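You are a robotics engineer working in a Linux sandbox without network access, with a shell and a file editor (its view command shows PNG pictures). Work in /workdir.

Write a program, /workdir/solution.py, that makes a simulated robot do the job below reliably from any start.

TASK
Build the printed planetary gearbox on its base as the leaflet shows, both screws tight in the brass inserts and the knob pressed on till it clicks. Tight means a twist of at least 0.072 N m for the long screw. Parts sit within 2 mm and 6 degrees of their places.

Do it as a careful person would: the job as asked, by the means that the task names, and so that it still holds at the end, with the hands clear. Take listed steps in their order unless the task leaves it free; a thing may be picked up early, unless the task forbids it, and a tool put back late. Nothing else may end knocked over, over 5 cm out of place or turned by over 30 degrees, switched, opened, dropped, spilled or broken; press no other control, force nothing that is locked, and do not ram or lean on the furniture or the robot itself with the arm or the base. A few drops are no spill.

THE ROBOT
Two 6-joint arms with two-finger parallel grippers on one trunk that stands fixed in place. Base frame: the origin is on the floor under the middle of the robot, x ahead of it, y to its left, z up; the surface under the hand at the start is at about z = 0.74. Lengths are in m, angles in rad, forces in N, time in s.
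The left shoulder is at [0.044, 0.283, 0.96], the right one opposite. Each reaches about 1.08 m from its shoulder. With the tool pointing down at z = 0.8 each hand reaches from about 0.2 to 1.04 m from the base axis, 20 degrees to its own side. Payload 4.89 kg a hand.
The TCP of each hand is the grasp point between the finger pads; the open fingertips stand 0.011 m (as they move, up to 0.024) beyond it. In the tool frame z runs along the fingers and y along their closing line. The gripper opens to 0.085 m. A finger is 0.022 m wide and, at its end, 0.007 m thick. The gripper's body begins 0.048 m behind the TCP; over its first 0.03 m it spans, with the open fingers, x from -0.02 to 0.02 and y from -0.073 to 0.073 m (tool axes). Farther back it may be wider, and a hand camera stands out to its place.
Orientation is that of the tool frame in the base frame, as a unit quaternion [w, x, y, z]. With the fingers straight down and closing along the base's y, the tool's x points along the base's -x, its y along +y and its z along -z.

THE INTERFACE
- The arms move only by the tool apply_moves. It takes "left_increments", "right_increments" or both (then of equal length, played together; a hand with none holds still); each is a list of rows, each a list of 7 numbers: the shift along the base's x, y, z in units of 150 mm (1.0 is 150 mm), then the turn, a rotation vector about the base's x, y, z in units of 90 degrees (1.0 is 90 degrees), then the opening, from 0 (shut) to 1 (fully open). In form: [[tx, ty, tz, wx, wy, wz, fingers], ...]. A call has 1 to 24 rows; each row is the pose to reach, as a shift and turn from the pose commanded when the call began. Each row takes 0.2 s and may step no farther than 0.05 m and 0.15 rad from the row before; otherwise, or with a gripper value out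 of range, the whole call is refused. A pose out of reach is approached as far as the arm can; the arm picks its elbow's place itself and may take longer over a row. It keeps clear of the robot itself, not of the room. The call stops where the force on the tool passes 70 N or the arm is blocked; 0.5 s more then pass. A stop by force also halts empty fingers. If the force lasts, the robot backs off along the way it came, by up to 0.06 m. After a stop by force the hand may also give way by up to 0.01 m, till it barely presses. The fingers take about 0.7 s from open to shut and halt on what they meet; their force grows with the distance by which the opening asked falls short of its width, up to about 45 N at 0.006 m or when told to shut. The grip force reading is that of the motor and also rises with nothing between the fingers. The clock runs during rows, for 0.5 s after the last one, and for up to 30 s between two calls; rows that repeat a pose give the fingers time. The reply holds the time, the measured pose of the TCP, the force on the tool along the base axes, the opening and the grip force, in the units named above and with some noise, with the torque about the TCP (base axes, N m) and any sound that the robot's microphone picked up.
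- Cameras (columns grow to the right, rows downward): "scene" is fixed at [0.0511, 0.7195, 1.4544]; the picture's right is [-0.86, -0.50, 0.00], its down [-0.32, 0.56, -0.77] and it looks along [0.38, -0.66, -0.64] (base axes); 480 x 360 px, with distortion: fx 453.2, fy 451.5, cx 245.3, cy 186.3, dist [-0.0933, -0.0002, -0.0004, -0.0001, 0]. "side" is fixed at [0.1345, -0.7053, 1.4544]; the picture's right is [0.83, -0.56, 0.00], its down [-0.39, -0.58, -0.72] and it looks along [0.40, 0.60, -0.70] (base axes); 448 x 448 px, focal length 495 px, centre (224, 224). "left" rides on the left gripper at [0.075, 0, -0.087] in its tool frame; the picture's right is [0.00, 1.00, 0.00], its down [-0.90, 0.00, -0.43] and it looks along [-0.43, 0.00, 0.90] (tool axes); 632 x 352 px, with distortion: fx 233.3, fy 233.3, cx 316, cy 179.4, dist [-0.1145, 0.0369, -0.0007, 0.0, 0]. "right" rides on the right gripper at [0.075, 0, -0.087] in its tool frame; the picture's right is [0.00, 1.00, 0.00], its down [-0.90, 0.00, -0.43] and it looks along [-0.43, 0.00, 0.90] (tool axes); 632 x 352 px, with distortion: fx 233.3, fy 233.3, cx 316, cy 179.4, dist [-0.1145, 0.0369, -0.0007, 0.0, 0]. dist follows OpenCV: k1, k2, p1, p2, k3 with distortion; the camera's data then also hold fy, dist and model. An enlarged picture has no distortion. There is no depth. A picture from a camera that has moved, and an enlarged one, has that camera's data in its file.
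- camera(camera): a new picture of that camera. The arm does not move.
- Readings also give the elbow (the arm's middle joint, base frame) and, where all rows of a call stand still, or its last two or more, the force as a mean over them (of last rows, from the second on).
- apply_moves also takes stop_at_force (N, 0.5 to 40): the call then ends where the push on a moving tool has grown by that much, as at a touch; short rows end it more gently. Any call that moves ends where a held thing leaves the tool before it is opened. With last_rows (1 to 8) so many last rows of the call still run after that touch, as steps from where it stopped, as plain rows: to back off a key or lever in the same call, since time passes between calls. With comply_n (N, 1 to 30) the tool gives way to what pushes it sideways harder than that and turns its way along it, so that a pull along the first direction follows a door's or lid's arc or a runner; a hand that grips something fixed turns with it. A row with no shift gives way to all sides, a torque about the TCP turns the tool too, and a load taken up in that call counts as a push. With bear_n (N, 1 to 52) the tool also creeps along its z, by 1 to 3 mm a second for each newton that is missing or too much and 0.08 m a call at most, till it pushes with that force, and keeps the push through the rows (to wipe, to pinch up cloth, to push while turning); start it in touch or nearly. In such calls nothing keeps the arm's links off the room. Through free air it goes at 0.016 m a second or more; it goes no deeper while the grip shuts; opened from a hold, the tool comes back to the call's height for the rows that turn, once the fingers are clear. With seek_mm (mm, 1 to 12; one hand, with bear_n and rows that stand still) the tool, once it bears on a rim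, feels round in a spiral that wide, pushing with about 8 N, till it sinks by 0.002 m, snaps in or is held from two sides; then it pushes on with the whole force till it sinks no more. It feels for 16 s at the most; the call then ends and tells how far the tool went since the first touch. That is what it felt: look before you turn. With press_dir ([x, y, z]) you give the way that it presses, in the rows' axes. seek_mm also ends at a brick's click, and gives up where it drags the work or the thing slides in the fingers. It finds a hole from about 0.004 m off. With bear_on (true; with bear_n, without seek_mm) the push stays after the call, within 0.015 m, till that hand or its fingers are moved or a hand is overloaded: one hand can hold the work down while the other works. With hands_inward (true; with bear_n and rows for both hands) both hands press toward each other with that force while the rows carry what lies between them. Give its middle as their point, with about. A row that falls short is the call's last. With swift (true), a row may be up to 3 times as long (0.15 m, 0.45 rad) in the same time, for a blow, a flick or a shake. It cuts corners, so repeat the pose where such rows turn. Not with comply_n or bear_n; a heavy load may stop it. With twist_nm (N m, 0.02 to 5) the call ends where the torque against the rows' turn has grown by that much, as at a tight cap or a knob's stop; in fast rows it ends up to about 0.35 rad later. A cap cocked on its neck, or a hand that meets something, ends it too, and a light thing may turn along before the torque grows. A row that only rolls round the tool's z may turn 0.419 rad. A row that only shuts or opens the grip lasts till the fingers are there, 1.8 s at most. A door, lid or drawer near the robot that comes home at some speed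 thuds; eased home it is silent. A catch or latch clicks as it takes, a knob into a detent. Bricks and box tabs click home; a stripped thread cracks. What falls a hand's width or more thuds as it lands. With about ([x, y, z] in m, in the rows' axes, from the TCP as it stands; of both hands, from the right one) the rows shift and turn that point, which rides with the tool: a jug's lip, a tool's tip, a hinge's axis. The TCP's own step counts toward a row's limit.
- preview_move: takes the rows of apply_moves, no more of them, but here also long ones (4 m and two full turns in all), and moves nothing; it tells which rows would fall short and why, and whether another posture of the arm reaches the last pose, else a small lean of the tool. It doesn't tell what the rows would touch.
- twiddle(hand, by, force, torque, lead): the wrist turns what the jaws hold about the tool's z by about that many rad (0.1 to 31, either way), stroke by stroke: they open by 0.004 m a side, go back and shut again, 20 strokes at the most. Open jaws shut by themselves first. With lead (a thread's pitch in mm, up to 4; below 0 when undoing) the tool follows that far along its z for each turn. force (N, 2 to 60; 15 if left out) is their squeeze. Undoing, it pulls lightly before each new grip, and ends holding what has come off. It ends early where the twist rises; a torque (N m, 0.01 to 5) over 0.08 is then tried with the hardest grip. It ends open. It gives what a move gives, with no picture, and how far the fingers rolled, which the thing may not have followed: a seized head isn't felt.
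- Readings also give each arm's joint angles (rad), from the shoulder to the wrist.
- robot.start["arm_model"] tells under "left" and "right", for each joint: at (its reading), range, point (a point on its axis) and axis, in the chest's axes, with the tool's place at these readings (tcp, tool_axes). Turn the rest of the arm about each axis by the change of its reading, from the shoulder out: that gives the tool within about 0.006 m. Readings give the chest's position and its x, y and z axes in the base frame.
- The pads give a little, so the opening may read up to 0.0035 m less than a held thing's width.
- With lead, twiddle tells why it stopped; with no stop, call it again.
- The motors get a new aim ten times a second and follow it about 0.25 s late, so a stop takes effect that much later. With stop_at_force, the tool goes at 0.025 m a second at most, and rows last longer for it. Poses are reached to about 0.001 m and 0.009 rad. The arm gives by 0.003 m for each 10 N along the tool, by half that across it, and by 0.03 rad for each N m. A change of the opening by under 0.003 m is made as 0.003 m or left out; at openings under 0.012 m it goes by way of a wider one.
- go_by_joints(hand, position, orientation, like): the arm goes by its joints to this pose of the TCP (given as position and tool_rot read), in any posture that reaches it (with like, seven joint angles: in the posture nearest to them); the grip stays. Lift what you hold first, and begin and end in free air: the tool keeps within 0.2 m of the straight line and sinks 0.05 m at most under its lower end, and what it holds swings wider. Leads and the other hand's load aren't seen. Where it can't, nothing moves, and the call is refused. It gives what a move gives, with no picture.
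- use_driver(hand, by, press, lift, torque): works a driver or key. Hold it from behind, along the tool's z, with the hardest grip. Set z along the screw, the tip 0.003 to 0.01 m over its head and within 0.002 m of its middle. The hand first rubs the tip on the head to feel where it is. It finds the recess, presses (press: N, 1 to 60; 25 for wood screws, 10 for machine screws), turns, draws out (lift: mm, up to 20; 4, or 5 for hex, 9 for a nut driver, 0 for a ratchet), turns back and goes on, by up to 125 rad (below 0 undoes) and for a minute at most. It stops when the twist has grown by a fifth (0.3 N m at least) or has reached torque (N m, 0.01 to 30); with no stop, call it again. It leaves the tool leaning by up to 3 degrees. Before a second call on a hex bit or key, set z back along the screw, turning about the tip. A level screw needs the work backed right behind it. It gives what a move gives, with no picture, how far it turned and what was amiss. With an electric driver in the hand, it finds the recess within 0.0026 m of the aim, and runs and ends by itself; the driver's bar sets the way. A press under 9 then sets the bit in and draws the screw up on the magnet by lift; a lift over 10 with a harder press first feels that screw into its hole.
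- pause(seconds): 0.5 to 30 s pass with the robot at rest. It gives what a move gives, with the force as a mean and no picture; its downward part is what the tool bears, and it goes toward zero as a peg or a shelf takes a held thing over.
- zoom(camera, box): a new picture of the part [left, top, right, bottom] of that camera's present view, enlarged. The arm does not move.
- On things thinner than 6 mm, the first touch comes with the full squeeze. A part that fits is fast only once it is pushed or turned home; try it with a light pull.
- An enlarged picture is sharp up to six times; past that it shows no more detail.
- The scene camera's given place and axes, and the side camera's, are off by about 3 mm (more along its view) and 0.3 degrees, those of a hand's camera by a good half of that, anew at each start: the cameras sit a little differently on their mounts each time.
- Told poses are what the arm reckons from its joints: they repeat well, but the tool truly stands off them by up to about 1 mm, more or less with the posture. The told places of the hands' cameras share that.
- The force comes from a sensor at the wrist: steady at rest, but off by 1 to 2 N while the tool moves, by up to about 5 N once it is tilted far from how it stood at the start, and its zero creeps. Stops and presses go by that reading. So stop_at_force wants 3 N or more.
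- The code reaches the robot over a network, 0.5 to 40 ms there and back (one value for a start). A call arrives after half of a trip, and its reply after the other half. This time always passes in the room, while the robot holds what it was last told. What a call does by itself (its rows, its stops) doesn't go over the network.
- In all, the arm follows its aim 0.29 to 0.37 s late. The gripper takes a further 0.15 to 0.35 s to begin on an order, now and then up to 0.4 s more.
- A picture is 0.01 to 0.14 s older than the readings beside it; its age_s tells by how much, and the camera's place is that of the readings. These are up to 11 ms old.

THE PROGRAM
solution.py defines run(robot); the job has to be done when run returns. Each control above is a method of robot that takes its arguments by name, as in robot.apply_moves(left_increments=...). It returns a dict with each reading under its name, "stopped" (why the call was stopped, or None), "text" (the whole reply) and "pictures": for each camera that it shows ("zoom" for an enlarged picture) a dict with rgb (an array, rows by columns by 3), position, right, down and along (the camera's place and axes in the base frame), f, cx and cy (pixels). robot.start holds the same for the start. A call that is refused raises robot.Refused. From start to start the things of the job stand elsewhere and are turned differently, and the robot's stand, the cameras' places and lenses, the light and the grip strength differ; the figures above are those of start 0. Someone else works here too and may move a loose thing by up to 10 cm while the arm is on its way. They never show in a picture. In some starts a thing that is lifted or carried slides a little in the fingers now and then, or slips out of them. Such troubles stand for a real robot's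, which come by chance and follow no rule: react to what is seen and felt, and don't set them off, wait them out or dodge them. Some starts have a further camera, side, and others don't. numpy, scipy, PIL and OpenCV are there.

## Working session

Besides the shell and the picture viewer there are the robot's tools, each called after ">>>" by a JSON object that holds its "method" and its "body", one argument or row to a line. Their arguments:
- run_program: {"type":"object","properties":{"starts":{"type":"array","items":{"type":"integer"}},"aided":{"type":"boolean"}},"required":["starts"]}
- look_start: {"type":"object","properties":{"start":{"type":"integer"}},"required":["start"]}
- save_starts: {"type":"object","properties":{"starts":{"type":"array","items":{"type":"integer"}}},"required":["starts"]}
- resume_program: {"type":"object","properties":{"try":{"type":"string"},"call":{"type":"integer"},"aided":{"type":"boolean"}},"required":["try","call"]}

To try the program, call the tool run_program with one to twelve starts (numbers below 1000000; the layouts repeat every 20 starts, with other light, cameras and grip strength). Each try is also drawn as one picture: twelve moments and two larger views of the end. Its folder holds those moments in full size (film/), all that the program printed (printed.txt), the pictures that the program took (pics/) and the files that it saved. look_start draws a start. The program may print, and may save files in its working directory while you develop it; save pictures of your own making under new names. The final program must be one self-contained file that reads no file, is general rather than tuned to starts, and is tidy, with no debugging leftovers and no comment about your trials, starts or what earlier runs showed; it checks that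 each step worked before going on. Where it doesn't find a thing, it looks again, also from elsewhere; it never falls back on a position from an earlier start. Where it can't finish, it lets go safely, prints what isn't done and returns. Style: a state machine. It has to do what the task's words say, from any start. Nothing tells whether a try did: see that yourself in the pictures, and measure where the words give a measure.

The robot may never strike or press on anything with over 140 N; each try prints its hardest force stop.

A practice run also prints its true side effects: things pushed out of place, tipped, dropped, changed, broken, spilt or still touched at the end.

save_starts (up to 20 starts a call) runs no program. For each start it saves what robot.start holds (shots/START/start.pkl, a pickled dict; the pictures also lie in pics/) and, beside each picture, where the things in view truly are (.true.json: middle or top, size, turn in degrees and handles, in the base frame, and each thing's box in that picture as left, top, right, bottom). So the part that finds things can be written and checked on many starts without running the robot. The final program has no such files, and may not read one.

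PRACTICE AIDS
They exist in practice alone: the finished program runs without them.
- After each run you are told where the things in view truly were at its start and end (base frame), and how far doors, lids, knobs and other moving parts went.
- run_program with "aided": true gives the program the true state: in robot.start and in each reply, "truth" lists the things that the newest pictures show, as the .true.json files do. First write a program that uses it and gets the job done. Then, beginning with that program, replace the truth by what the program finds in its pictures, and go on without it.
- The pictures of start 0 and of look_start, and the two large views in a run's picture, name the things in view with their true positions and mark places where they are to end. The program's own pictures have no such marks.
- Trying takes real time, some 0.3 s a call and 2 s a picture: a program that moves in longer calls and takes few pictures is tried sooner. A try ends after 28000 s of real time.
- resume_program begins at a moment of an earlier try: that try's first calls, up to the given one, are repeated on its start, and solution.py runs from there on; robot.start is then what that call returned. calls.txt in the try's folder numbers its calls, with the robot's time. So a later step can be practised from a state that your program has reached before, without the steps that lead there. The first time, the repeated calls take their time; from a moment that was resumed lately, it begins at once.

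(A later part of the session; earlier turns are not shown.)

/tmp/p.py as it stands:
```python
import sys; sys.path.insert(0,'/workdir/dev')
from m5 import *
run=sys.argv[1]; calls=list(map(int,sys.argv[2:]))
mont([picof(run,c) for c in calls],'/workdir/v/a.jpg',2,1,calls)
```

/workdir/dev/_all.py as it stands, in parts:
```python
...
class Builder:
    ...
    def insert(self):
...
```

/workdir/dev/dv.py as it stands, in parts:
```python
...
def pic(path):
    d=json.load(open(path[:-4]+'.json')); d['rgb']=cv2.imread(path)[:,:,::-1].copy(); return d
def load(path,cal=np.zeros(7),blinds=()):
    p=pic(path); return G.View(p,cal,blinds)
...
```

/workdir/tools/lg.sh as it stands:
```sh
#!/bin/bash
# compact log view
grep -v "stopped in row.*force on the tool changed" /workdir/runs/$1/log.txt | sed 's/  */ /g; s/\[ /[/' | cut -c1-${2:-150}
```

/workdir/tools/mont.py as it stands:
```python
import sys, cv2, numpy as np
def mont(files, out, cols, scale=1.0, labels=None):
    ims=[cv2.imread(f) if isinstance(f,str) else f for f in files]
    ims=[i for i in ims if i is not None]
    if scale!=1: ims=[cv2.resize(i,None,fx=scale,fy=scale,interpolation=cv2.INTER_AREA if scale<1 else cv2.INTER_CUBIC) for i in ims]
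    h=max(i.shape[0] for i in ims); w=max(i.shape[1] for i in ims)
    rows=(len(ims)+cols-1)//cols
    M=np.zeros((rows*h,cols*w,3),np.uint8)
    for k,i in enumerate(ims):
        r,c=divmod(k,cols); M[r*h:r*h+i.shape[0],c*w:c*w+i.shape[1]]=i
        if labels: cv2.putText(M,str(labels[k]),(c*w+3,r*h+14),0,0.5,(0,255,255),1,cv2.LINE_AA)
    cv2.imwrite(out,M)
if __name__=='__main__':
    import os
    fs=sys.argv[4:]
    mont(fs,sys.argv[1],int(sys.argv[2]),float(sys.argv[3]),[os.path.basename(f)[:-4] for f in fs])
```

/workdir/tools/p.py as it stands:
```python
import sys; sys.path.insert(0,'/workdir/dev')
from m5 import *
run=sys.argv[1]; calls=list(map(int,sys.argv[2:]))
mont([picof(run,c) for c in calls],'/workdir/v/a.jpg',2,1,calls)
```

```bash
cd /workdir; cat dev/m5.py dev/dv.py; python tools/p.py 020_start8 398 405 407 410
```

```text
import sys; sys.path.insert(0,'/workdir/dev')
from dv import *
import re
def mount(run):
    l=[l for l in open(f'/workdir/runs/{run}/log.txt') if 'mount right' in l][0]
    return np.array(re.search(r'\[(.*?)\]',l).group(1).split(),float)*1e-3
def picof(run,call):
    fs=sorted(glob.glob(f'/workdir/runs/{run}/pics/*zoom.png'))
    calls=[int(l.split()[0]) for l in open(f'/workdir/runs/{run}/calls.txt') if 'zoom' in l]
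    return fs[len(fs)-len(calls)+calls.index(call)]
def view(run,call): return load(picof(run,call),mount(run))
if __name__=='__main__':
    ims=[]
    for c in (118,120):
        v=view('017_start4',c); p,_=G.locate(G.PLANET,[v],G.shift(0.5246,-0.1576,0.74),G.doubts(2,0.01,0,0))
        ims.append(gridlines(ortho(v,p,0.011,0.011,0.00003,0.011),0.011,0.011,0.00003,0.002))
    for c in (187,189):
        v=view('017_start0',c); p,_=G.locate(G.RING,[v],G.shift(0.45287,0.15535,0.74)@G.spin(np.radians(43.1)),G.doubts(2,0.01,0,0.02))
        ims.append(gridlines(ortho(v,p,0.033,0.033,0.00009,0.024),0.033,0.033,0.00009,0.005))
    mont(ims,'/tmp/a.jpg',2)
"""dev helpers: load source pieces, saved pictures, overlays"""
import sys, json, glob, os, pickle, types
import numpy as np, cv2
np.set_printoptions(precision=4,suppress=True,linewidth=200)
sys.path.insert(0,'/workdir/tools')
from mont import mont
def source(): return ''.join(open(f).read() for f in sorted(glob.glob('/workdir/src/*.py')))
def module():
    m=types.ModuleType('gearbox'); sys.modules['gearbox']=m
    open('/workdir/dev/_all.py','w').write(source()) if os.access('/workdir/dev',os.W_OK) and os.getcwd().startswith('/workdir') and 'runs' not in os.getcwd() else None
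    exec(compile(source(),'/workdir/dev/_all.py','exec'),m.__dict__); return m
G=module()
calR=np.array([0.579,-1.584,0.988,-0.098,0.470,2.677,-0.245])*1e-3
calL=np.array([0.556,-1.687,1.339,-0.184,-0.639,0.894,3.38])*1e-3
def pic(path):
    d=json.load(open(path[:-4]+'.json')); d['rgb']=cv2.imread(path)[:,:,::-1].copy(); return d
def load(path,cal=np.zeros(7),blinds=()):
    p=pic(path); return G.View(p,cal,blinds)
def overlay(view,shape,place,crop=None,k=2,im=None):
    im=cv2.resize(view.rgb[:,:,::-1],None,fx=k,fy=k,interpolation=cv2.INTER_CUBIC) if im is None else im
    pts,n,px,w=view.match(shape,place,1.8)
    uv=view.project(G.carry(place,pts)); e=np.abs(((uv-px)*n).sum(1))
    al=min(1.5,max(0.6,0.15e-3*view.scale(place[:3,3])))
    for p,ok in zip(uv,(w>0.4)&(e<al)):
        cv2.circle(im,tuple((((p+.5)*k-.5)*16).astype(int)),16,(0,255,0) if ok else (255,0,255),-1,cv2.LINE_AA,4)
    if crop and len(uv):
        c=((uv.min(0)+uv.max(0))/2*k).astype(int); h=int(max((uv.max(0)-uv.min(0)).max()*k*0.62,30))
        im=cv2.resize(cv2.getRectSubPix(im,(2*h,2*h),tuple(map(float,c))),(crop,crop),interpolation=cv2.INTER_AREA)
    elif crop: im=np.zeros((crop,crop,3),np.uint8)
    return im
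def ortho(view,place,hx,hy,res,z=0):
    X,Y=np.meshgrid(np.arange(-hx,hx,res),-np.arange(-hy,hy,res))
    uv=view.project(G.carry(place,np.stack([X,Y,0*X+z],-1))).astype(np.float32)
    return cv2.remap(view.rgb,uv[...,0],uv[...,1],cv2.INTER_CUBIC)[:,:,::-1].copy()
def gridlines(im,hx,hy,res,every=0.01):
    for x in np.arange(-int(hx/every),int(hx/every)+1):
        u=int(round((x*every+hx)/res)); cv2.line(im,(u,0),(u,6),(0,255,255)); cv2.putText(im,str(int(round(x*every*1000))),(u-8,18),0,0.3,(0,255,255))
    for y in np.arange(-int(hy/every),int(hy/every)+1):
        v=int(round((hy-y*every)/res)); cv2.line(im,(0,v),(6,v),(0,255,255)); cv2.putText(im,str(int(round(y*every*1000))),(8,v+3),0,0.3,(0,255,255))
    return im
def show(T): return '[%7.2f %7.2f %7.2f] yaw %6.1f tilt %4.1f'%(*(T[:3,3]*1e3),np.degrees(G.yaw_of(T)),np.degrees(G.tilt_of(T)))
def ray(v,uv): return G.unit(v.camera[:3,:3]@np.r_[(np.array(uv)-v.centre)/v.focal,1])
def tri(obs):
    A=np.zeros((3,3)); b=np.zeros(3)
    for v,uv in obs:
        d=ray(v,uv); M=np.eye(3)-np.outer(d,d); A+=M; b+=M@v.eye
    return np.linalg.solve(A,b)
def fitdims(build,dims,groups,free=(0,1,5),reaches=(6,4,2.5,2,1.8)):
    dims=np.array(dims,float)+0.0031; places=[p for _,p in groups]; nf=len(free); nd=len(dims)
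    def mv(p,d):
        e=np.zeros(6); e[list(free)]=d*1e-3; return G.pose(p[:3,3]+e[:3],G.turn(e[3:])@p[:3,:3])
    for r in list(reaches)+[reaches[-1]]*4:
      for rep in range(2):
        sh=build(*dims); M=[]
        for (views,_),p in zip(groups,places):
            for v in views:
                eye=G.carry(G.inverse(p),v.eye)
                keep=Shape_nohide(sh).edges(eye); vis=~sh.hides(keep[:,:3],eye)&v.shows(G.carry(p,keep[:,:3]))
                pts,n,px,w=v.match(sh,p,r); M.append((v,eye,vis,n,px,w))
        def res(x):
            s=Shape_nohide(build(*x[:nd])); o=[]; k=0
            for gi,((views,_),p) in enumerate(zip(groups,places)):
                q=mv(p,x[nd+nf*gi:nd+nf*gi+nf])
                for _ in views:
                    v,eye,vis,n,px,w=M[k]; k+=1
                    e=s.edges(eye)
                    if len(e)!=len(vis): return None
                    o.append(((v.project(G.carry(q,e[vis,:3]))-px)*n).sum(1))
            return np.concatenate(o)
        x=np.r_[dims,np.zeros(nf*len(groups))]; e0=res(x); J=[]
        for i in range(len(x)):
            for h in (1e-4,-1e-4):
                e=res(x+np.eye(len(x))[i]*h)
                if e is not None: break
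            J.append((e-e0)/h)
        J=np.array(J).T; W=np.concatenate([m[5] for m in M]); d=np.zeros(len(x))
        for _ in range(4):
            w=W/(1+((e0+J@d)/(0.35*r))**2)**2
            d=-np.linalg.solve(J.T@(J*w[:,None])+0.5*np.eye(len(x)),J.T@(e0*w))
        x=x+d; dims=x[:nd]; places=[mv(p,x[nd+nf*i:nd+nf*i+nf]) for i,p in enumerate(places)]
    return dims,places
def Shape_nohide(sh):
    s=G.Shape(); s.lines=sh.lines; s.sides=sh.sides; return s
```

View /workdir/v/a.jpg

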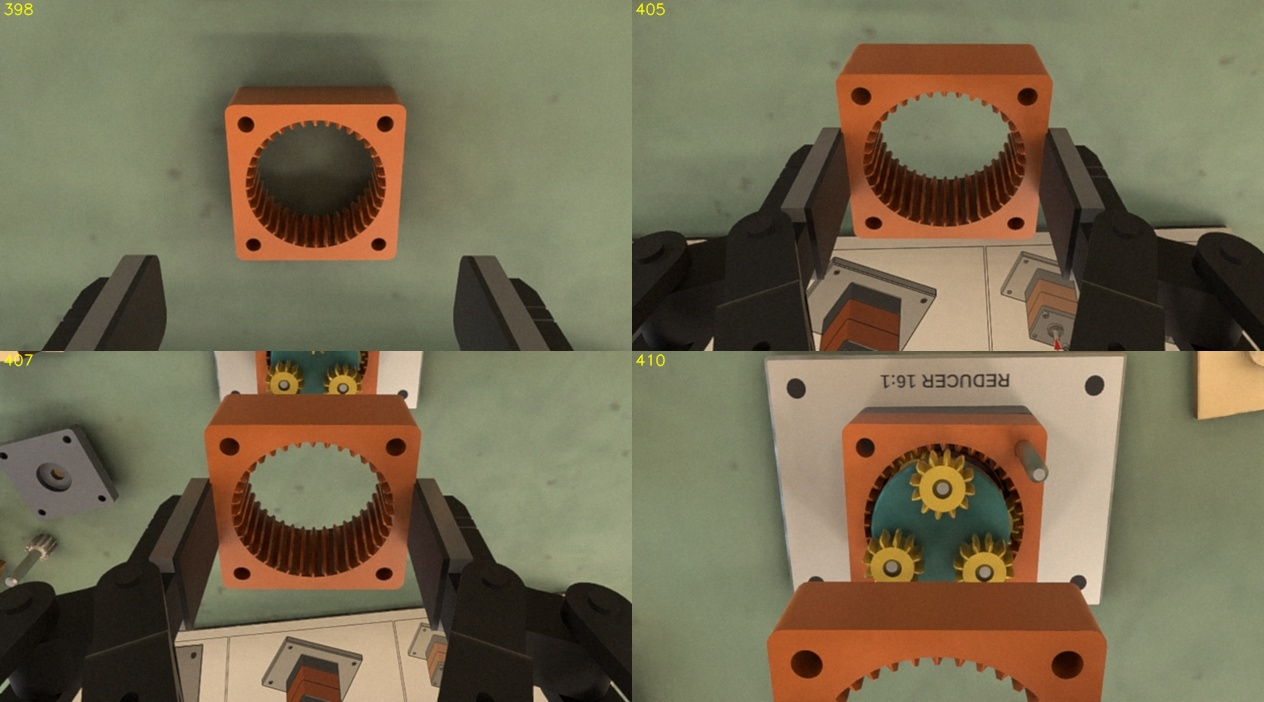

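```bash
cd /workdir; ls runs/020_start0 | grep -v state; cat runs/020_start0/printed.txt | tail -5; tools/lg.sh 020_start0 220 | awk '/== tighten \[tightening screw 2\]/{f=1} f' | grep -v "^left\|^right_j\|^right_el\|^chest" | head -70
```

```text
calls.txt
film
film.png
fits0.jpg
fits1.jpg
log.txt
pics
printed.txt
room100.pkl
room19.pkl
solution.py
END index 9 calls 415 real 1865 cpu 51 
== tighten [tightening screw 2] call 381 t=629 real 1603
 go #384 r [426.30 11.40 902.70] yaw -0.3 tilt 0.3 err 0.3 -0.3 -0.3 F 0.5 -0.2 -0.2 w 16.8 
 over_screw #385 [425.28 11.35 769.56] yaw -79.1 tilt 0.0 share 0.75 moved -0.76 -0.33 0.56
[527.44 -368.40 943.69] yaw -2.1 tilt 0.0
== pick [tightening screw 2] call 385 t=633 real 1610
 pick #389 [527.69 -365.89 740.76] yaw -1.5 tilt 0.6 share 0.80 moved 0.25 2.51 -0.56
 go<pick #390 r [526.80 -367.40 993.40] yaw -1.6 tilt 0.1 err 0.3 0.1 0.3 F 1.1 -0.4 0.3 w 53.6 
 go<pick #391 r [526.80 -367.30 942.90] yaw -1.6 tilt 0.1 err 0.3 0.2 -0.2 F 0.6 -0.6 0.9 w 53.6 
 set_fingers<pick #392 r [526.80 -367.30 943.00] yaw -1.6 tilt 0.1 err 0.3 0.2 -0.1 F 0.7 -0.7 1.0 w 42.0 
 go<pick #393 r [526.80 -367.50 982.90] yaw -1.6 tilt 0.1 err 0.3 -0.0 -0.2 F 0.7 -0.3 -2.9 w 42.0 
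 go<pick #394 r [526.40 -367.40 1017.90] yaw -1.6 tilt 0.1 err -0.1 0.1 -0.2 F 0.1 -0.8 -2.4 w 42.0 
 measure_grasp #395 [528.34 -365.41 815.66] yaw -1.5 tilt 0.8 share 0.77 moved 2.25 1.98 0.01
 go #396 r [526.50 -367.40 1067.80] yaw -1.6 tilt 0.1 err 0.0 0.1 -0.3 F 0.5 -0.6 -2.4 w 42.0 
 go #400 r [425.90 11.40 1062.30] yaw -1.7 tilt 0.6 err 0.3 0.4 0.0 F 0.9 0.1 -2.0 w 42.0 
 go #402 r [425.80 11.40 1029.40] yaw -1.7 tilt 0.3 err 0.2 0.4 57.1 F 1.0 -0.3 -1.4 w 42.0 STOP
touch [426.13 13.41 827.15] yaw -1.6 tilt 0.5
 go #403 r [425.80 11.50 1035.40] yaw -1.7 tilt 0.5 err 0.0 0.1 0.0 F 1.1 -0.4 -2.5 w 42.0 
 #405 use_driver: turned: 0.0 | stopped: the bit climbs out: the screw is home, or wants a harder push
t: 692.4
right_position: [0.4257, 0.0104, 1.0237]
right_tool_rot: [-0.002, 0.004, 1.0, 0.01]
right_force: [0.9, -0.7, -5.1]
right_torque: [0.13, 0.14, 0.05]
right_width: 0.042
right_finger_force: 44.1
turned: 0.0
stopped: the bit climbs out: the screw is home, or wants a harder push
 #407 use_driver: turned: 0.0 | stopped: the bit has left its recess
t: 718.7
right_position: [0.4272, 0.0057, 1.0238]
right_tool_rot: [0.011, -0.01, 1.0, -0.003]
right_force: [0.4, -0.5, -5.4]
right_torque: [0.09, 0.09, 0.09]
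right_width: 0.042
right_finger_force: 44.1
turned: 0.0
stopped: the bit has left its recess
 go #409 r [427.10 5.80 1074.50] yaw 1.0 tilt 1.3 err -0.1 0.1 0.7 F 0.6 -0.7 -1.6 w 42.0 
 go #411 r [526.60 -367.00 1018.90] yaw -1.8 tilt 0.3 err 0.2 0.4 1.0 F 1.1 -0.4 -2.4 w 42.0 
 go #412 r [527.00 -367.00 996.90] yaw -1.8 tilt 0.2 err 0.6 0.4 59.0 F -0.2 -0.7 -1.7 w 42.0 STOP
 set_fingers #413 r [526.30 -367.30 997.30] yaw -1.8 tilt 0.3 err -0.1 0.1 0.4 F 0.3 -0.6 0.4 w 60.4 
 go #414 r [526.00 -366.70 1077.30] yaw -1.8 tilt 0.3 err -0.4 0.7 0.4 F 0.7 0.0 0.8 w 60.4 
== choose [tightening screw 2] call 414 t=731 real 1863
== finish [tightening screw 2] call 414 t=731 real 1863
 go<park #415 r [349.40 -679.60 1150.30] yaw -0.1 tilt 0.3 err -0.6 0.4 0.3 F 0.3 -1.0 0.8 w 60.4 
END index 9 calls 415 real 1865 cpu 51 
```

```bash
cd /workdir; tools/lg.sh 020_start20 200 | awk '/== tighten \[tightening screw 1\]/{f=1} f' | grep -v "^left\|^right_j\|^right_el\|^chest\|set_fingers" | sed -n 22,75p
```

```text
held [-0.01 0. -0.01 -0.01]
zero [0. -0.02 0. -0.02]
 go #239 r [367.80 -16.30 851.60] yaw 46.7 tilt 0.2 err 0.2 0.0 0.2 F -0.3 -0.2 0.7 w 15.6 
zero [-0.02 -0.02 -0.01 -0.02]
gripped [-0.02 -0.03 -0.03 -0.03]
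 roll -0.07 [367.80 -16.40 851.60] yaw 43.1 tilt 0.3 [-0.4 -0.2 1.2] [0.06, -0.05, -0.02] w 0.0089 23.2 None t 448.3
[-0.02 -0.02 -0.01]
 roll -0.07 [367.80 -16.40 851.60] yaw 39.0 tilt 0.3 [-0.2 -0.1 0.7] [0.03, 0.0, -0.01] w 0.0089 22.6 None t 452.4
[-0.02 -0.02 -0.01]
 roll -0.07 [367.80 -16.40 851.60] yaw 34.8 tilt 0.2 [-0.5 -0.4 0.9] [0.09, -0.06, 0.0] w 0.0089 22.0 None t 456.6
[-0.02 -0.02 -0.02]
 roll -0.07 [367.80 -16.40 851.50] yaw 30.9 tilt 0.2 [-0.5 -0.1 1.1] [0.04, -0.03, -0.01] w 0.0089 22.8 None t 460.8
[-0.02 -0.02 -0.02]
 roll -0.07 [367.80 -16.40 851.50] yaw 27.1 tilt 0.2 [-0.4 -0.5 1.3] [0.09, -0.02, -0.01] w 0.0089 23.1 None t 465.0
[-0.01 -0.02 -0.03]
 roll -0.07 [367.80 -16.40 851.50] yaw 22.7 tilt 0.3 [-0.3 -0.5 1.2] [0.08, -0.04, -0.04] w 0.0089 22.3 None t 469.1
[-0.02 -0.02 -0.02]
 roll -0.07 [367.80 -16.40 851.50] yaw 18.9 tilt 0.3 [ 0. -0.9 1.1] [0.13, 0.03, -0.03] w 0.0089 22.8 None t 473.3
[-0.03 -0.03 -0.04]
 roll -0.07 [367.80 -16.40 851.50] yaw 14.6 tilt 0.3 [-0.4 -0.2 1.2] [0.06, -0.04, 0.0] w 0.0089 22.6 None t 477.5
[0. -0.01 -0.01]
 roll -0.07 [367.80 -16.40 851.50] yaw 10.8 tilt 0.3 [-0.1 -0.7 0.9] [0.13, -0.02, 0.0] w 0.0089 22.9 None t 481.7
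[-0.01 0. -0.01]
 roll -0.07 [367.80 -16.40 851.50] yaw 6.9 tilt 0.3 [-0.4 -0.3 1.4] [0.06, -0.03, -0.02] w 0.0089 22.9 None t 485.8
[-0.03 -0.02 -0.02]
 roll -0.3 [367.80 -16.30 851.50] yaw -10.4 tilt 0.3 [-0.1 -0.6 1. ] [0.08, 0.0, -0.01] w 0.0089 22.7 None t 490.0
[-0.02 -0.01 -0.03]
 roll -0.3 [367.80 -16.30 851.40] yaw -27.8 tilt 0.2 [-0.2 -0.2 1. ] [0.06, 0.01, -0.03] w 0.0089 22.5 None t 494.2
[-0.03 -0.02 -0.02]
 roll -0.3 [367.80 -16.30 851.40] yaw -45.0 tilt 0.2 [ 0.1 -0.5 0.6] [0.09, 0.04, -0.02] w 0.0089 23.2 None t 498.4
[-0.03 -0.03 -0.02]
zero [-0.02 -0.02 -0.02 -0.02]
gripped [-0.03 -0.02 -0.02 -0.02]
 roll 0.05 [367.80 -16.30 851.40] yaw -42.3 tilt 0.2 [-0.2 -0.8 1.1] [0.12, -0.01, -0.03] w 0.0089 23.2 None t 514.1
[-0.03 -0.04 -0.03]
 roll 0.05 [367.80 -16.30 851.40] yaw -39.3 tilt 0.2 [-0.7 -0.3 0.8] [0.07, -0.07, -0.02] w 0.0089 22.9 None t 518.3
[-0.02 -0.01 -0.01]
 roll 0.05 [367.80 -16.30 851.40] yaw -36.4 tilt 0.2 [ 0.2 -0.6 0.9] [0.09, 0.04, -0.02] w 0.0089 23.5 None t 522.5
[-0.02 -0.02 -0.02]
 roll 0.05 [367.80 -16.30 851.40] yaw -33.7 tilt 0.2 [-0.2 -0.3 0.9] [0.07, -0.01, -0.04] w 0.0089 22.9 None t 526.6
[-0.04 -0.03 -0.03]
 roll 0.05 [367.80 -16.30 851.40] yaw -30.9 tilt 0.2 [-0.5 -0.6 0.5] [0.09, -0.05, -0.02] w 0.0089 23.3 None t 530.8
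[-0.01 -0.02 -0.01]
 roll 0.05 [367.80 -16.30 851.40] yaw -27.8 tilt 0.2 [-0.4 -0.8 1.3] [0.13, -0.03, -0.02] w 0.0089 22.8 None t 535.0
[-0.03 -0.01 -0.03]
 roll 0.05 [367.80 -16.40 851.50] yaw -25.0 tilt 0.2 [-0.5 -0.2 1.2] [0.04, -0.03, -0.03] w 0.0089 23.2 None t 539.2
[-0.02 -0.02 -0.02]
 roll 0.05 [367.80 -16.40 851.50] yaw -22.1 tilt 0.3 [-0.3 -0.4 0.9] [0.09, -0.01, -0.03] w 0.0089 23.2 None t 543.4
[-0.03 -0.02 -0.02]
zero [-0.02 -0.02 -0.02 -0.03]
 #348 twiddle: fingers rolled: 6.004 | strokes: 4
 go #349 r [367.50 -16.30 910.80] yaw -5.4 tilt 0.1 err 0.0 0.0 -0.3 F -0.8 -0.8 0.8 w 19.7 
== choose [tightening screw 2] call 350 t=583 real 1380
== tighten [tightening screw 2] call 350 t=583 real 1380
```

```bash
cd /workdir; tools/lg.sh 020_start20 200 | awk '/== tighten \[tightening screw 2\]/{f=1} f' | grep -v "^left\|^right_j\|^right_el\|^chest\|set_fingers\|roll 3.6" | sed -n 6,70p; echo; tools/lg.sh 020_start0 200 | awk '/== tighten \[tightening screw 1\]/{f=1} /== tighten \[tightening screw 2\]/{f=0} f' | grep -v "^left\|^right_j\|^right_el\|^chest\|set_fingers\|roll 3.6" | sed -n 14,75p | cut -c1-150
```

```text
 go #357 r [425.20 10.10 854.80] yaw -0.1 tilt 0.1 err -0.0 0.0 -0.2 F -0.0 -0.6 0.8 w 16.3 
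 roll 2.0 [425.30 10.20 854.90] yaw 114.5 tilt 0.1 [-0.1 -0.7 1. ] [0.12, 0.04, -0.01] w 0.0168 0.1 None t 594.0
zero [-0.01 -0.01 -0.01 0. ]
 roll -3.6 [425.90 10.10 854.60] yaw -91.8 tilt 0.3 [ 1.7 -1.1 0.8] [0.03, -0.12, 0.01] w 0.0089 22.1 None t 602.5
 roll -3.6 [424.90 9.60 853.80] yaw -91.6 tilt 0.2 [-1. -1.2 1. ] [0.15, 0.0, -0.01] w 0.0089 23.0 None t 611.4
 roll -3.6 [425.70 10.40 853.50] yaw -91.6 tilt 0.1 [-0.2 -0.4 1.1] [0.08, -0.06, -0.02] w 0.0089 22.7 None t 620.5
 roll -3.6 [425.70 9.90 853.10] yaw -91.9 tilt 0.1 [-0.8 -0.8 1. ] [0.1, -0.04, -0.01] w 0.0089 22.5 None t 629.4
 roll -3.6 [425.00 10.20 852.80] yaw -91.6 tilt 0.3 [-0.4 -0.9 0.7] [0.13, -0.04, 0.0] w 0.0089 23.1 None t 638.3
 roll -3.6 [425.10 9.80 852.50] yaw -91.8 tilt 0.2 [-0.6 -0.4 0.9] [0.06, 0.0, 0.0] w 0.0089 23.0 None t 647.0
 roll -3.6 [425.30 10.30 851.70] yaw -91.6 tilt 0.1 [-0.3 -1. 0.5] [0.13, -0.03, -0.02] w 0.0089 23.0 None t 656.5
 roll -3.6 [425.40 9.80 851.30] yaw -91.8 tilt 0.2 [-0.5 -0.9 0.9] [0.13, 0.03, -0.02] w 0.0089 23.1 None t 665.2
 roll -3.6 [425.40 10.00 850.80] yaw -91.9 tilt 0.1 [ 0.1 -0.6 0.9] [0.12, -0.02, -0.02] w 0.0089 23.0 None t 673.9
 go #399 r [425.50 10.00 850.70] yaw 114.3 tilt 0.3 err 0.3 -0.1 -0.7 F -0.2 -0.9 1.0 w 15.6 
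 #401 apply_moves: stopped in row 6 (right hand): the torque grew by the amount asked; the commanded pose is now the measured one
 roll -3.6 [425.50 9.70 850.50] yaw 19.2 tilt 0.2 [-0.5 -1.1 0.6] [0.11, 0.03, -0.03] w 0.0089 22.3 stopped in row 6 (right hand): the torque grew by the amount asked; the commanded pose is now the me
held [-0.02 -0.01 -0.01 -0.01]
zero [-0.01 -0.01 0. 0. ]
 go #411 r [425.50 9.80 850.50] yaw 47.2 tilt 0.1 err 0.0 0.1 0.0 F 0.0 -1.1 0.6 w 15.6 
zero [-0.01 0. -0.01 0. ]
gripped [0.02 0.01 0. 0. ]
 roll -0.07 [425.60 9.80 850.50] yaw 43.4 tilt 0.1 [-0.2 -0.9 0.8] [0.15, -0.03, 0.03] w 0.0089 22.7 None t 705.8
[0.01 0.02 0.01]
 roll -0.07 [425.60 9.80 850.50] yaw 39.3 tilt 0.2 [ 0.5 -0.7 0.8] [0.12, 0.08, 0.02] w 0.0089 22.9 None t 710.0
[0.02 0.01 0.02]
 roll -0.07 [425.60 9.80 850.50] yaw 35.2 tilt 0.2 [ 0.1 -0.7 0.9] [0.1, 0.04, 0.01] w 0.0089 22.9 None t 714.1
[0. 0. 0.]
 roll -0.07 [425.60 9.80 850.40] yaw 31.5 tilt 0.2 [-0.3 -0.7 1. ] [0.08, 0.0, 0.01] w 0.0089 22.9 None t 718.3
[0.01 0. 0. ]
 roll -0.07 [425.60 9.80 850.40] yaw 27.4 tilt 0.3 [-0.1 -0.9 1. ] [0.11, 0.04, 0.03] w 0.0089 22.8 None t 722.5
[0.01 -0.01 -0.01]
 roll -0.07 [425.60 9.80 850.40] yaw 23.2 tilt 0.3 [ 0.2 -0.7 0.7] [0.11, 0.05, -0.01] w 0.0089 23.3 None t 726.7
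[-0.02 -0.03 -0.03]
 roll -0.07 [425.70 9.80 850.40] yaw 19.3 tilt 0.3 [-0.5 -0.3 0.8] [0.05, -0.05, 0.0] w 0.0089 22.6 None t 730.8
[-0.02 -0.01 -0.02]
 roll -0.07 [425.70 9.80 850.30] yaw 15.3 tilt 0.2 [ 0.4 -0.8 0.5] [0.1, 0.06, 0.01] w 0.0089 22.5 None t 735.0
[-0.02 -0.02 -0.03]
 roll -0.07 [425.80 9.80 850.30] yaw 11.3 tilt 0.2 [ 0.1 -0.8 0.9] [0.08, 0.06, 0.03] w 0.0089 22.5 None t 739.2
[0.01 0. 0.01]
 roll -0.07 [425.80 9.80 850.40] yaw 7.3 tilt 0.2 [ 0.2 -1. 0.8] [0.14, 0.05, 0.07] w 0.0089 22.8 None t 743.4
[0.02 0.01 0.01]
 roll -0.3 [425.80 9.70 850.40] yaw -9.9 tilt 0.1 [-0.1 -1.1 0.9] [0.07, 0.01, 0.02] w 0.0089 22.7 None t 747.5
[-0.01 -0.01 -0.01]
 roll -0.3 [425.70 9.60 850.40] yaw -27.1 tilt 0.1 [-0.6 -0.8 1.3] [0.05, 0.05, 0.0] w 0.0089 22.9 None t 751.7
[-0.01 0. -0.02]
 roll -0.3 [425.70 9.60 850.30] yaw -44.3 tilt 0.1 [-0.5 -0.8 1.4] [0.13, 0.06, 0.0] w 0.0089 22.5 None t 755.9
[-0.02 -0.01 -0.01]
zero [-0.02 -0.02 -0.02 -0.01]
gripped [-0.01 -0.03 0. -0.01]
 roll 0.05 [425.70 9.60 850.30] yaw -41.7 tilt 0.0 [-0.4 -1. 1.1] [0.13, -0.02, -0.01] w 0.0089 22.4 None t 772.2
[-0.01 0.01 0. ]
 roll 0.05 [425.70 9.60 850.30] yaw -38.5 tilt 0.1 [-0.2 -0.3 0.7] [0.09, 0.03, -0.03] w 0.0089 22.8 None t 776.4
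[0. -0.01 -0.01]
 roll 0.05 [425.70 9.60 850.30] yaw -36.0 tilt 0.1 [-0.2 -0.9 0.5] [0.13, -0.01, -0.01] w 0.0089 22.5 None t 780.6
[0. 0.01 0.01]
 roll 0.05 [425.70 9.60 850.30] yaw -33.0 tilt 0.1 [-0.1 -1. 1. ] [0.15, -0.01, -0.01] w 0.0089 22.7 None t 784.8
[0. 0. 0.]
 roll 0.05 [425.60 9.70 850.30] yaw -30.3 tilt 0.1 [-0.6 -1. 0.7] [0.16, -0.05, -0.03] w 0.0089 23.0 None t 789.0
[-0.02 0. 0. ]
 roll 0.05 [425.60 9.70 850.30] yaw -27.1 tilt 0.1 [-0.3 -0.6 0.8] [0.11, 0.01, -0.04] w 0.0089 23.1 None t 793.1
[-0.01 0. -0.01]
 roll 0.05 [425.50 9.80 850.30] yaw -24.6 tilt 0.1 [-0.2 -0.7 0.6] [0.16, 0.07, 0.0] w 0.0089 22.9 None t 797.3
[0. 0. -0.01]
 roll 0.05 [425.50 9.80 850.30] yaw -21.6 tilt 0.1 [-0.6 -0.5 1. ] [0.1, 0.02, -0.02] w 0.0089 22.5 None t 801.5
[0. -0.02 -0.02]
zero [0. -0.01 -0.01 -0.02]

 roll -3.6 [368.80 -16.20 853.40] yaw -91.6 tilt 0.2 [ 0.6 -0.2 1. ] [0.04, 0.06, -0.01] w 0.0088 44.8 None t 445.8
 roll -3.6 [368.60 -16.40 852.40] yaw -91.8 tilt 0.0 [0.1 0.2 0.8] [-0.05, 0.01, -0.01] w 0.0088 44.4 None t 455.1
 roll -3.6 [368.50 -16.30 852.10] yaw -91.8 tilt 0.1 [0.8 0.4 0.4] [-0.07, 0.14, 0.01] w 0.0088 44.8 None t 464.1
 #260 apply_moves: stopped in row 5 (right hand): the torque grew by the amount asked; the commanded pose is now the measured one
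 roll -3.6 [368.50 -16.40 852.00] yaw 34.6 tilt 0.1 [ 0.7 -0.1 0.9] [0.01, 0.11, 0.01] w 0.0088 44.6 stopped in row 5 (right hand): the torque grew by
held [0.01 0.01 0.01 0.01]
zero [0.01 0.01 0.01 0.01]
 go #270 r [368.50 -16.40 852.00] yaw 45.9 tilt 0.1 err 0.0 0.0 0.0 F 0.4 -0.9 0.9 w 16.4 
zero [0.01 0. 0.01 0.01]
gripped [0.01 0. 0. 0. ]
 roll -0.07 [368.50 -16.40 852.00] yaw 42.2 tilt 0.1 [ 0.4 -0.9 0.7] [0.14, 0.06, 0.01] w 0.0088 44.7 None t 494.1
[0.01 0.01 0. ]
 roll -0.07 [368.50 -16.40 852.00] yaw 37.9 tilt 0.1 [ 0.3 -0.6 0.9] [0.09, 0.07, -0.01] w 0.0088 45.0 None t 498.3
[-0.01 -0.02 -0.03]
 roll -0.07 [368.50 -16.40 852.00] yaw 34.2 tilt 0.1 [0. 0.1 1.3] [-0.03, 0.0, 0.0] w 0.0088 44.7 None t 502.4
[0. -0.01 -0.01]
 roll -0.07 [368.50 -16.40 851.90] yaw 30.1 tilt 0.1 [ 0.3 -0.2 0.5] [0.02, 0.06, 0.0] w 0.0088 45.3 None t 506.6
[0. 0. -0.01]
 roll -0.07 [368.50 -16.40 851.90] yaw 26.0 tilt 0.1 [ 0.1 -0.1 0.5] [0.03, 0.04, 0.01] w 0.0088 44.8 None t 510.7
[0. 0. 0.]
 roll -0.07 [368.50 -16.40 851.90] yaw 22.3 tilt 0.1 [0.1 0.1 0.9] [-0.02, 0.0, 0.01] w 0.0088 44.6 None t 514.9
[0. 0. 0.]
 roll -0.07 [368.50 -16.40 851.90] yaw 18.1 tilt 0.1 [0.3 0.6 0.7] [-0.08, 0.06, 0.02] w 0.0088 44.7 None t 519.0
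[0.01 0. 0. ]
 roll -0.07 [368.50 -16.40 851.90] yaw 13.8 tilt 0.1 [ 0.2 -0.5 1.3] [0.07, 0.05, -0.01] w 0.0088 45.0 None t 523.2
[-0.01 -0.01 -0.01]
 roll -0.07 [368.50 -16.40 851.90] yaw 10.0 tilt 0.1 [ 0.5 -0.6 0.4] [0.09, 0.1, 0.01] w 0.0088 44.8 None t 527.3
[-0.01 0. 0. ]
 roll -0.07 [368.50 -16.40 851.90] yaw 6.0 tilt 0.1 [0.9 0.2 0.1] [-0.02, 0.15, 0.02] w 0.0088 44.8 None t 531.5
[0.01 0.01 0.01]
 roll -0.3 [368.50 -16.30 851.90] yaw -11.3 tilt 0.1 [0.2 0.7 1.3] [-0.08, 0.03, -0.02] w 0.0088 45.0 None t 535.6
[-0.01 -0.01 -0.01]
 roll -0.3 [368.60 -16.30 851.80] yaw -28.4 tilt 0.1 [-0.3 0.4 1.5] [-0.04, -0.04, 0.01] w 0.0088 44.9 None t 539.8
[0. 0. 0.01]
 roll -0.3 [368.60 -16.30 851.80] yaw -45.5 tilt 0.1 [-0.1 -0.5 0.4] [0.09, 0.01, -0.01] w 0.0088 44.3 None t 543.9
[0. -0.01 0. ]
zero [0. 0.01 0.01 0.01]
gripped [0. 0. -0.01 0. ]
 roll 0.05 [368.60 -16.30 851.80] yaw -42.7 tilt 0.1 [ 0.6 -0.5 0.4] [0.06, 0.11, 0.0] w 0.0088 44.8 None t 559.8
[0. 0. 0.]
 roll 0.05 [368.60 -16.30 851.80] yaw -40.1 tilt 0.1 [ 0.8 -0.5 0.7] [0.07, 0.11, 0.01] w 0.0088 44.9 None t 564.0
[0.01 0.01 0.01]
 roll 0.05 [368.60 -16.30 851.80] yaw -36.8 tilt 0.1 [ 0.2 -0.2 1. ] [0.01, 0.03, -0.03] w 0.0088 44.6 None t 568.1
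[-0.02 -0.02 -0.02]
 roll 0.05 [368.60 -16.30 851.80] yaw -34.1 tilt 0.1 [ 0.7 -0.7 0.8] [0.09, 0.12, -0.01] w 0.0088 45.1 None t 572.2
[-0.01 -0.01 -0.01]
 roll 0.05 [368.60 -16.30 851.80] yaw -31.4 tilt 0.1 [0.3 0. 1.2] [0.01, 0.06, -0.01] w 0.0088 45.2 None t 576.4
[-0.01 -0.01 0. ]
 roll 0.05 [368.60 -16.30 851.80] yaw -28.6 tilt 0.1 [ 1.5 -0.4 0.7] [0.03, 0.23, -0.02] w 0.0088 44.9 None t 580.5
[-0.01 -0.02 -0.02]
 roll 0.05 [368.60 -16.30 851.90] yaw -25.7 tilt 0.1 [0. 0.3 0.5] [-0.04, 0.01, 0.01] w 0.0088 44.8 None t 584.7
[0.01 0.02 0.01]
 roll 0.05 [368.60 -16.40 851.90] yaw -22.8 tilt 0.1 [0.5 0.2 0.1] [-0.03, 0.08, 0.0] w 0.0088 45.1 None t 588.8
[0. 0. 0.]
zero [0. 0.01 0.01 0. ]
 #379 twiddle: fingers rolled: 6.004 | strokes: 4
 go #380 r [368.60 -16.50 911.10] yaw -6.3 tilt 0.4 err 0.2 0.0 -0.2 F 0.8 -0.3 0.2 w 19.6 
== choose [tightening screw 2] call 381 t=629 real 1603
```

```bash
cd /workdir; python tools/p.py 020_start0 387 389 397 398 401 406; ls shots/0 shots/0/pics; python - <<'E'
import json,glob
for s in range(20):
    d={}
    for f in glob.glob(f'/workdir/shots/{s}/**/*.true.json',recursive=True):
        j=json.load(open(f))
        for t in (j if isinstance(j,list) else j.get('things',[])):
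            d.setdefault(t['name'],t)
    if s==0: print(list(d)); print(d.get('gearbox base'))
    print(s,[(k,v.get('middle') or v.get('top'),v.get('turn')) for k,v in d.items() if 'base' in k or 'driver' in k])
E
```

```text
shots/0:
pics
start.pkl

shots/0/pics:
000_left.json
000_left.png
000_left.true.json
000_right.json
000_right.png
000_right.true.json
000_scene.json
000_scene.png
000_scene.true.json
000_side.json
000_side.png
000_side.true.json
['gearbox base', 'planet gear', 'ball bearing', 'output carrier', 'middle carrier', 'sun gear', 'dowel pin', 'ring gear']
{'name': 'gearbox base', 'centre': [0.396, -0.002, 0.755], 'size': [0.12, 0.09, 0.03], 'yaw': -109.0, 'tilt': 0, 'foot_top_z': [0.74, 0.77], 'box': [113, 199, 166, 249]}
0 [('gearbox base', None, None)]
1 [('gearbox base', None, None)]
2 [('gearbox base', None, None)]
3 [('gearbox base', None, None)]
4 [('gearbox base', None, None)]
5 [('gearbox base', None, None)]
6 [('gearbox base', None, None)]
7 [('gearbox base', None, None)]
8 [('gearbox base', None, None)]
9 [('gearbox base', None, None)]
10 [('gearbox base', None, None)]
11 [('gearbox base', None, None)]
12 [('gearbox base', None, None)]
13 [('gearbox base', None, None)]
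14 [('gearbox base', None, None)]
15 [('gearbox base', None, None)]
16 [('gearbox base', None, None)]
17 [('gearbox base', None, None)]
18 [('gearbox base', None, None)]
19 [('gearbox base', None, None)]
```

View /workdir/v/a.jpg

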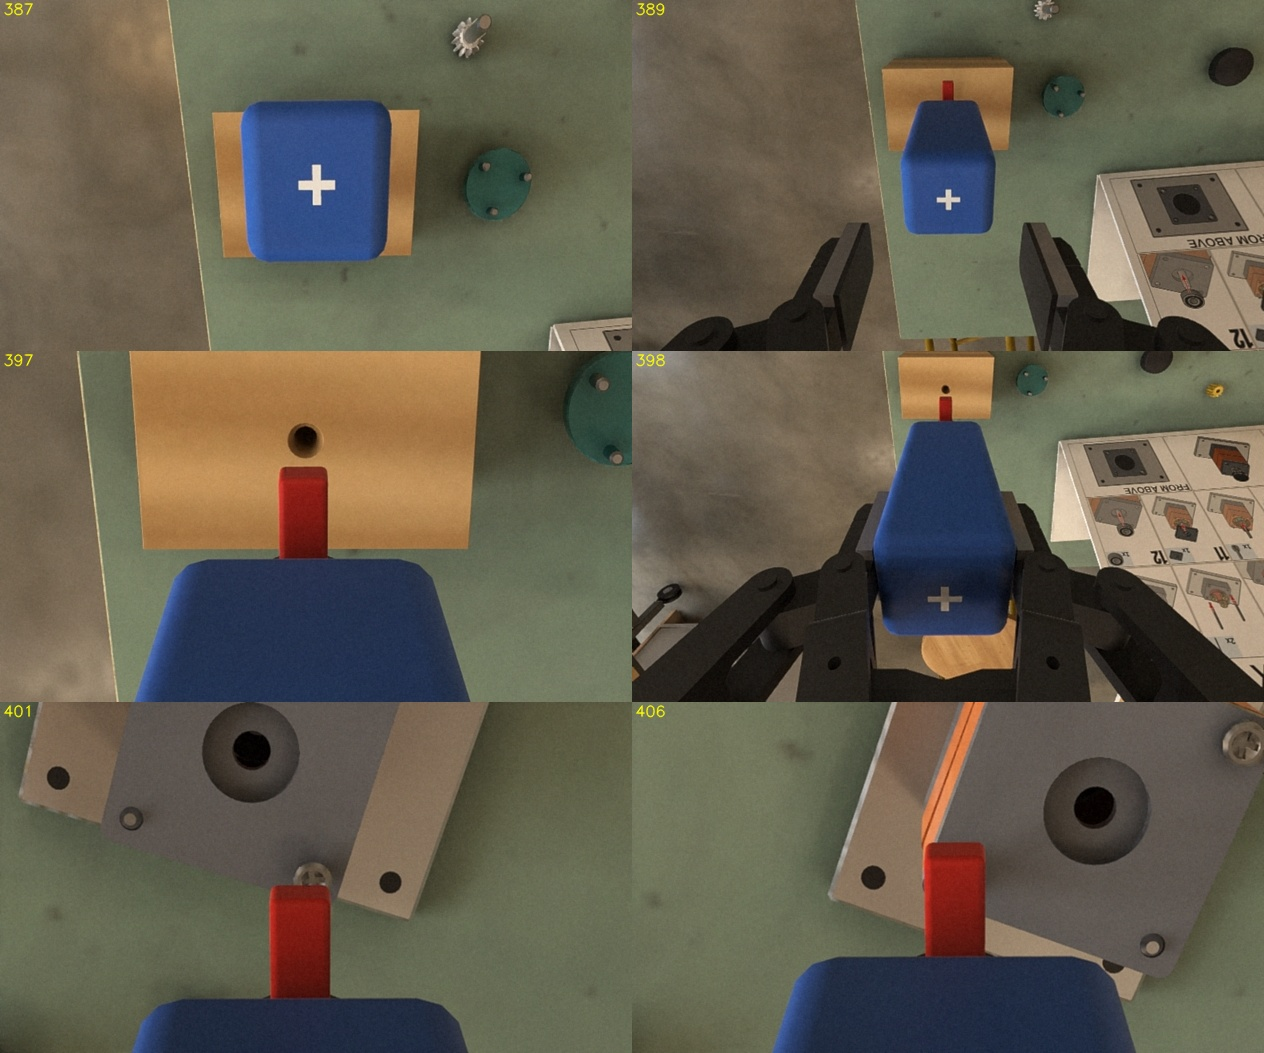

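```bash
cd /workdir; cat > /tmp/drv.py <<'E'
import sys; sys.path.insert(0,'/workdir/dev')
from dv import *
ims=[]
for s in range(20):
    b=[t for f in glob.glob(f'shots/{s}/pics/*.true.json') for t in json.load(open(f)) if t['name']=='gearbox base'][0]
    for cam in ('scene','side'):
        f=f'shots/{s}/pics/000_{cam}.png'
        if not os.path.exists(f): continue
        p=pic(f); r,g,bl=[p['rgb'][...,i].astype(float) for i in range(3)]
        m=((bl>1.5*g)&(bl>2.2*r)&(bl>50)).astype(np.uint8)
        n,l,st,c=cv2.connectedComponentsWithStats(m)
        if n<2: continue
        best=None
        for k in range(1,n):
            d=np.array(p['along'])+np.array(p['right'])*(c[k][0]-p['cx'])/p['f']+np.array(p['down'])*(c[k][1]-p['cy'])/p['f']
            X=np.array(p['position'])+d*(0.91-p['position'][2])/d[2]
            if 0.15<X[0]<0.9 and abs(X[1])<0.7 and st[k,4]>60 and (best is None or st[k,4]>best[0]): best=(st[k,4],X,c[k])
        if best:
            print(s,cam,'base',b['centre'][:2],b['yaw'],'driver',best[1][:2].round(2))
            im=cv2.resize(cv2.getRectSubPix(p['rgb'][:,:,::-1].copy(),(70,90),(best[2][0],best[2][1]+18)),None,fx=2.4,fy=2.4,interpolation=cv2.INTER_CUBIC)
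            cv2.putText(im,f'{s}{cam}',(2,12),0,0.45,(0,255,255)); ims.append(im)
mont(ims,'v/a.jpg',9)
E
python /tmp/drv.py
```

```text
Traceback (most recent call last):
  File "/tmp/drv.py", line 5, in <module>
    b=[t for f in glob.glob(f'shots/{s}/pics/*.true.json') for t in json.load(open(f)) if t['name']=='gearbox base'][0]
                                                                                          ~^^^^^^^^
TypeError: string indices must be integers, not 'str'
```

View /workdir/v/a.jpg

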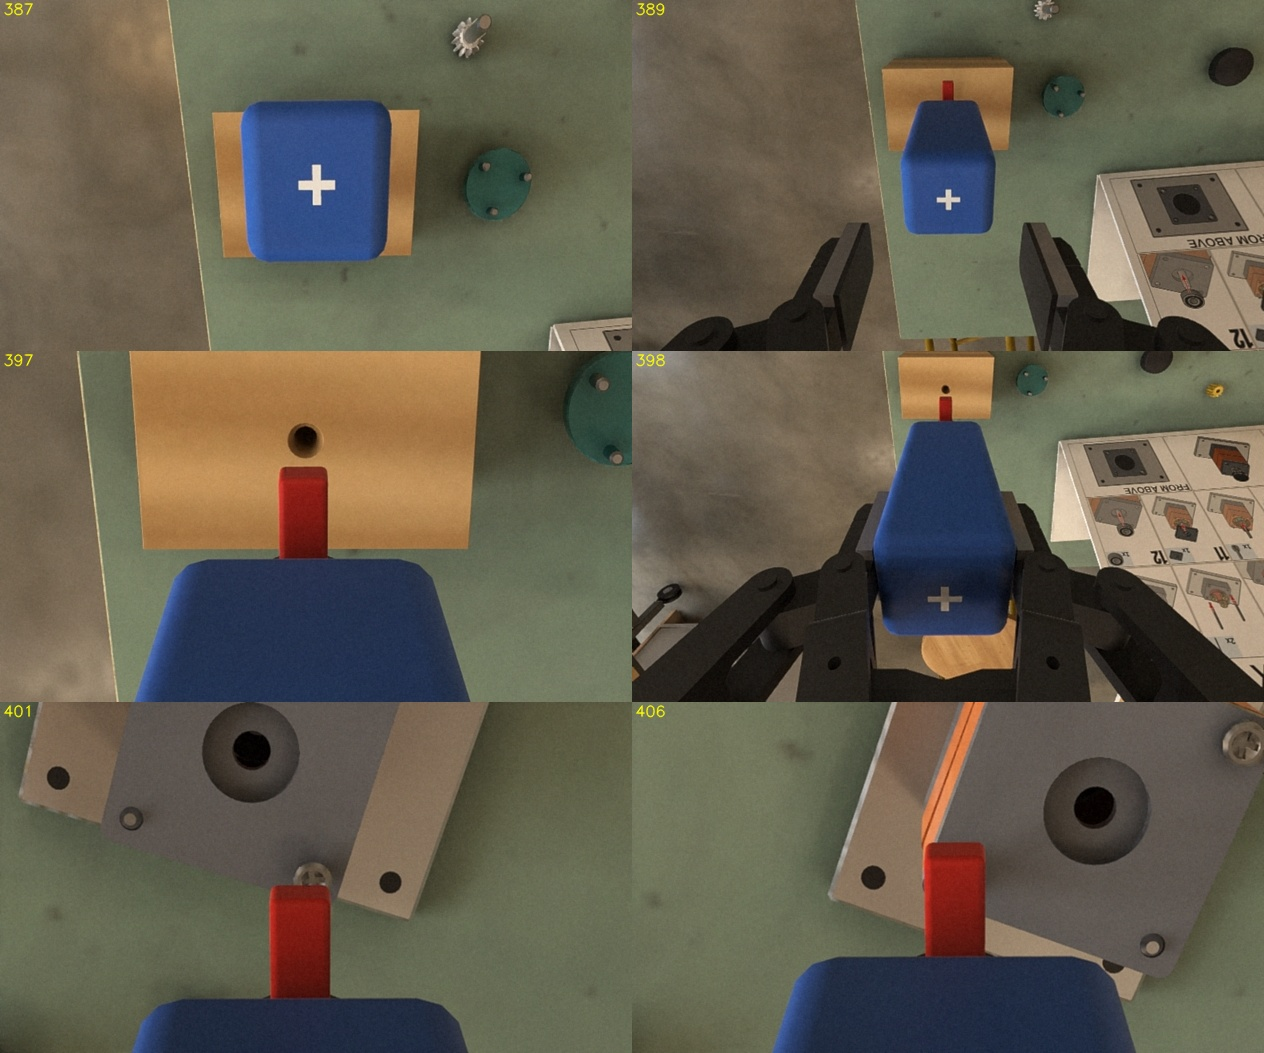

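```bash
cd /workdir; sed -i "s/for t in json.load(open(f)) if/for t in json.load(open(f))['things'] if/" /tmp/drv.py; python /tmp/drv.py | awk '{k=$1; if(k!=p) print; p=k}'
```

```text
1 scene base [0.39, -0.07] -90.0 driver [ 0.47 -0.34]
2 scene base [0.434, -0.063] -88.0 driver [ 0.53 -0.45]
3 side base [0.538, 0.03] -8.0 driver [ 0.53 -0.39]
4 scene base [0.411, -0.112] -105.0 driver [ 0.45 -0.42]
5 scene base [0.455, 0.003] -89.0 driver [ 0.49 -0.37]
6 scene base [0.362, -0.124] -102.0 driver [ 0.62 -0.47]
7 scene base [0.429, -0.065] -75.0 driver [ 0.62 -0.39]
8 scene base [0.45, -0.008] -92.0 driver [ 0.61 -0.31]
9 scene base [0.384, -0.131] -82.0 driver [ 0.38 -0.46]
10 side base [0.435, 0.02] -178.0 driver [ 0.52 -0.32]
11 scene base [0.398, -0.063] -84.0 driver [ 0.44 -0.44]
12 side base [0.555, -0.147] 174.0 driver [ 0.6  -0.45]
13 scene base [0.462, -0.02] -5.0 driver [ 0.54 -0.45]
14 scene base [0.402, 0.06] 15.0 driver [ 0.51 -0.2 ]
15 scene base [0.414, -0.178] -104.0 driver [ 0.55 -0.51]
16 scene base [0.498, -0.016] 52.0 driver [ 0.45 -0.54]
17 side base [0.417, -0.054] -169.0 driver [ 0.57 -0.35]
18 scene base [0.49, -0.07] -90.0 driver [ 0.49 -0.41]
19 scene base [0.423, 0.017] 173.0 driver [ 0.44 -0.42]
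```

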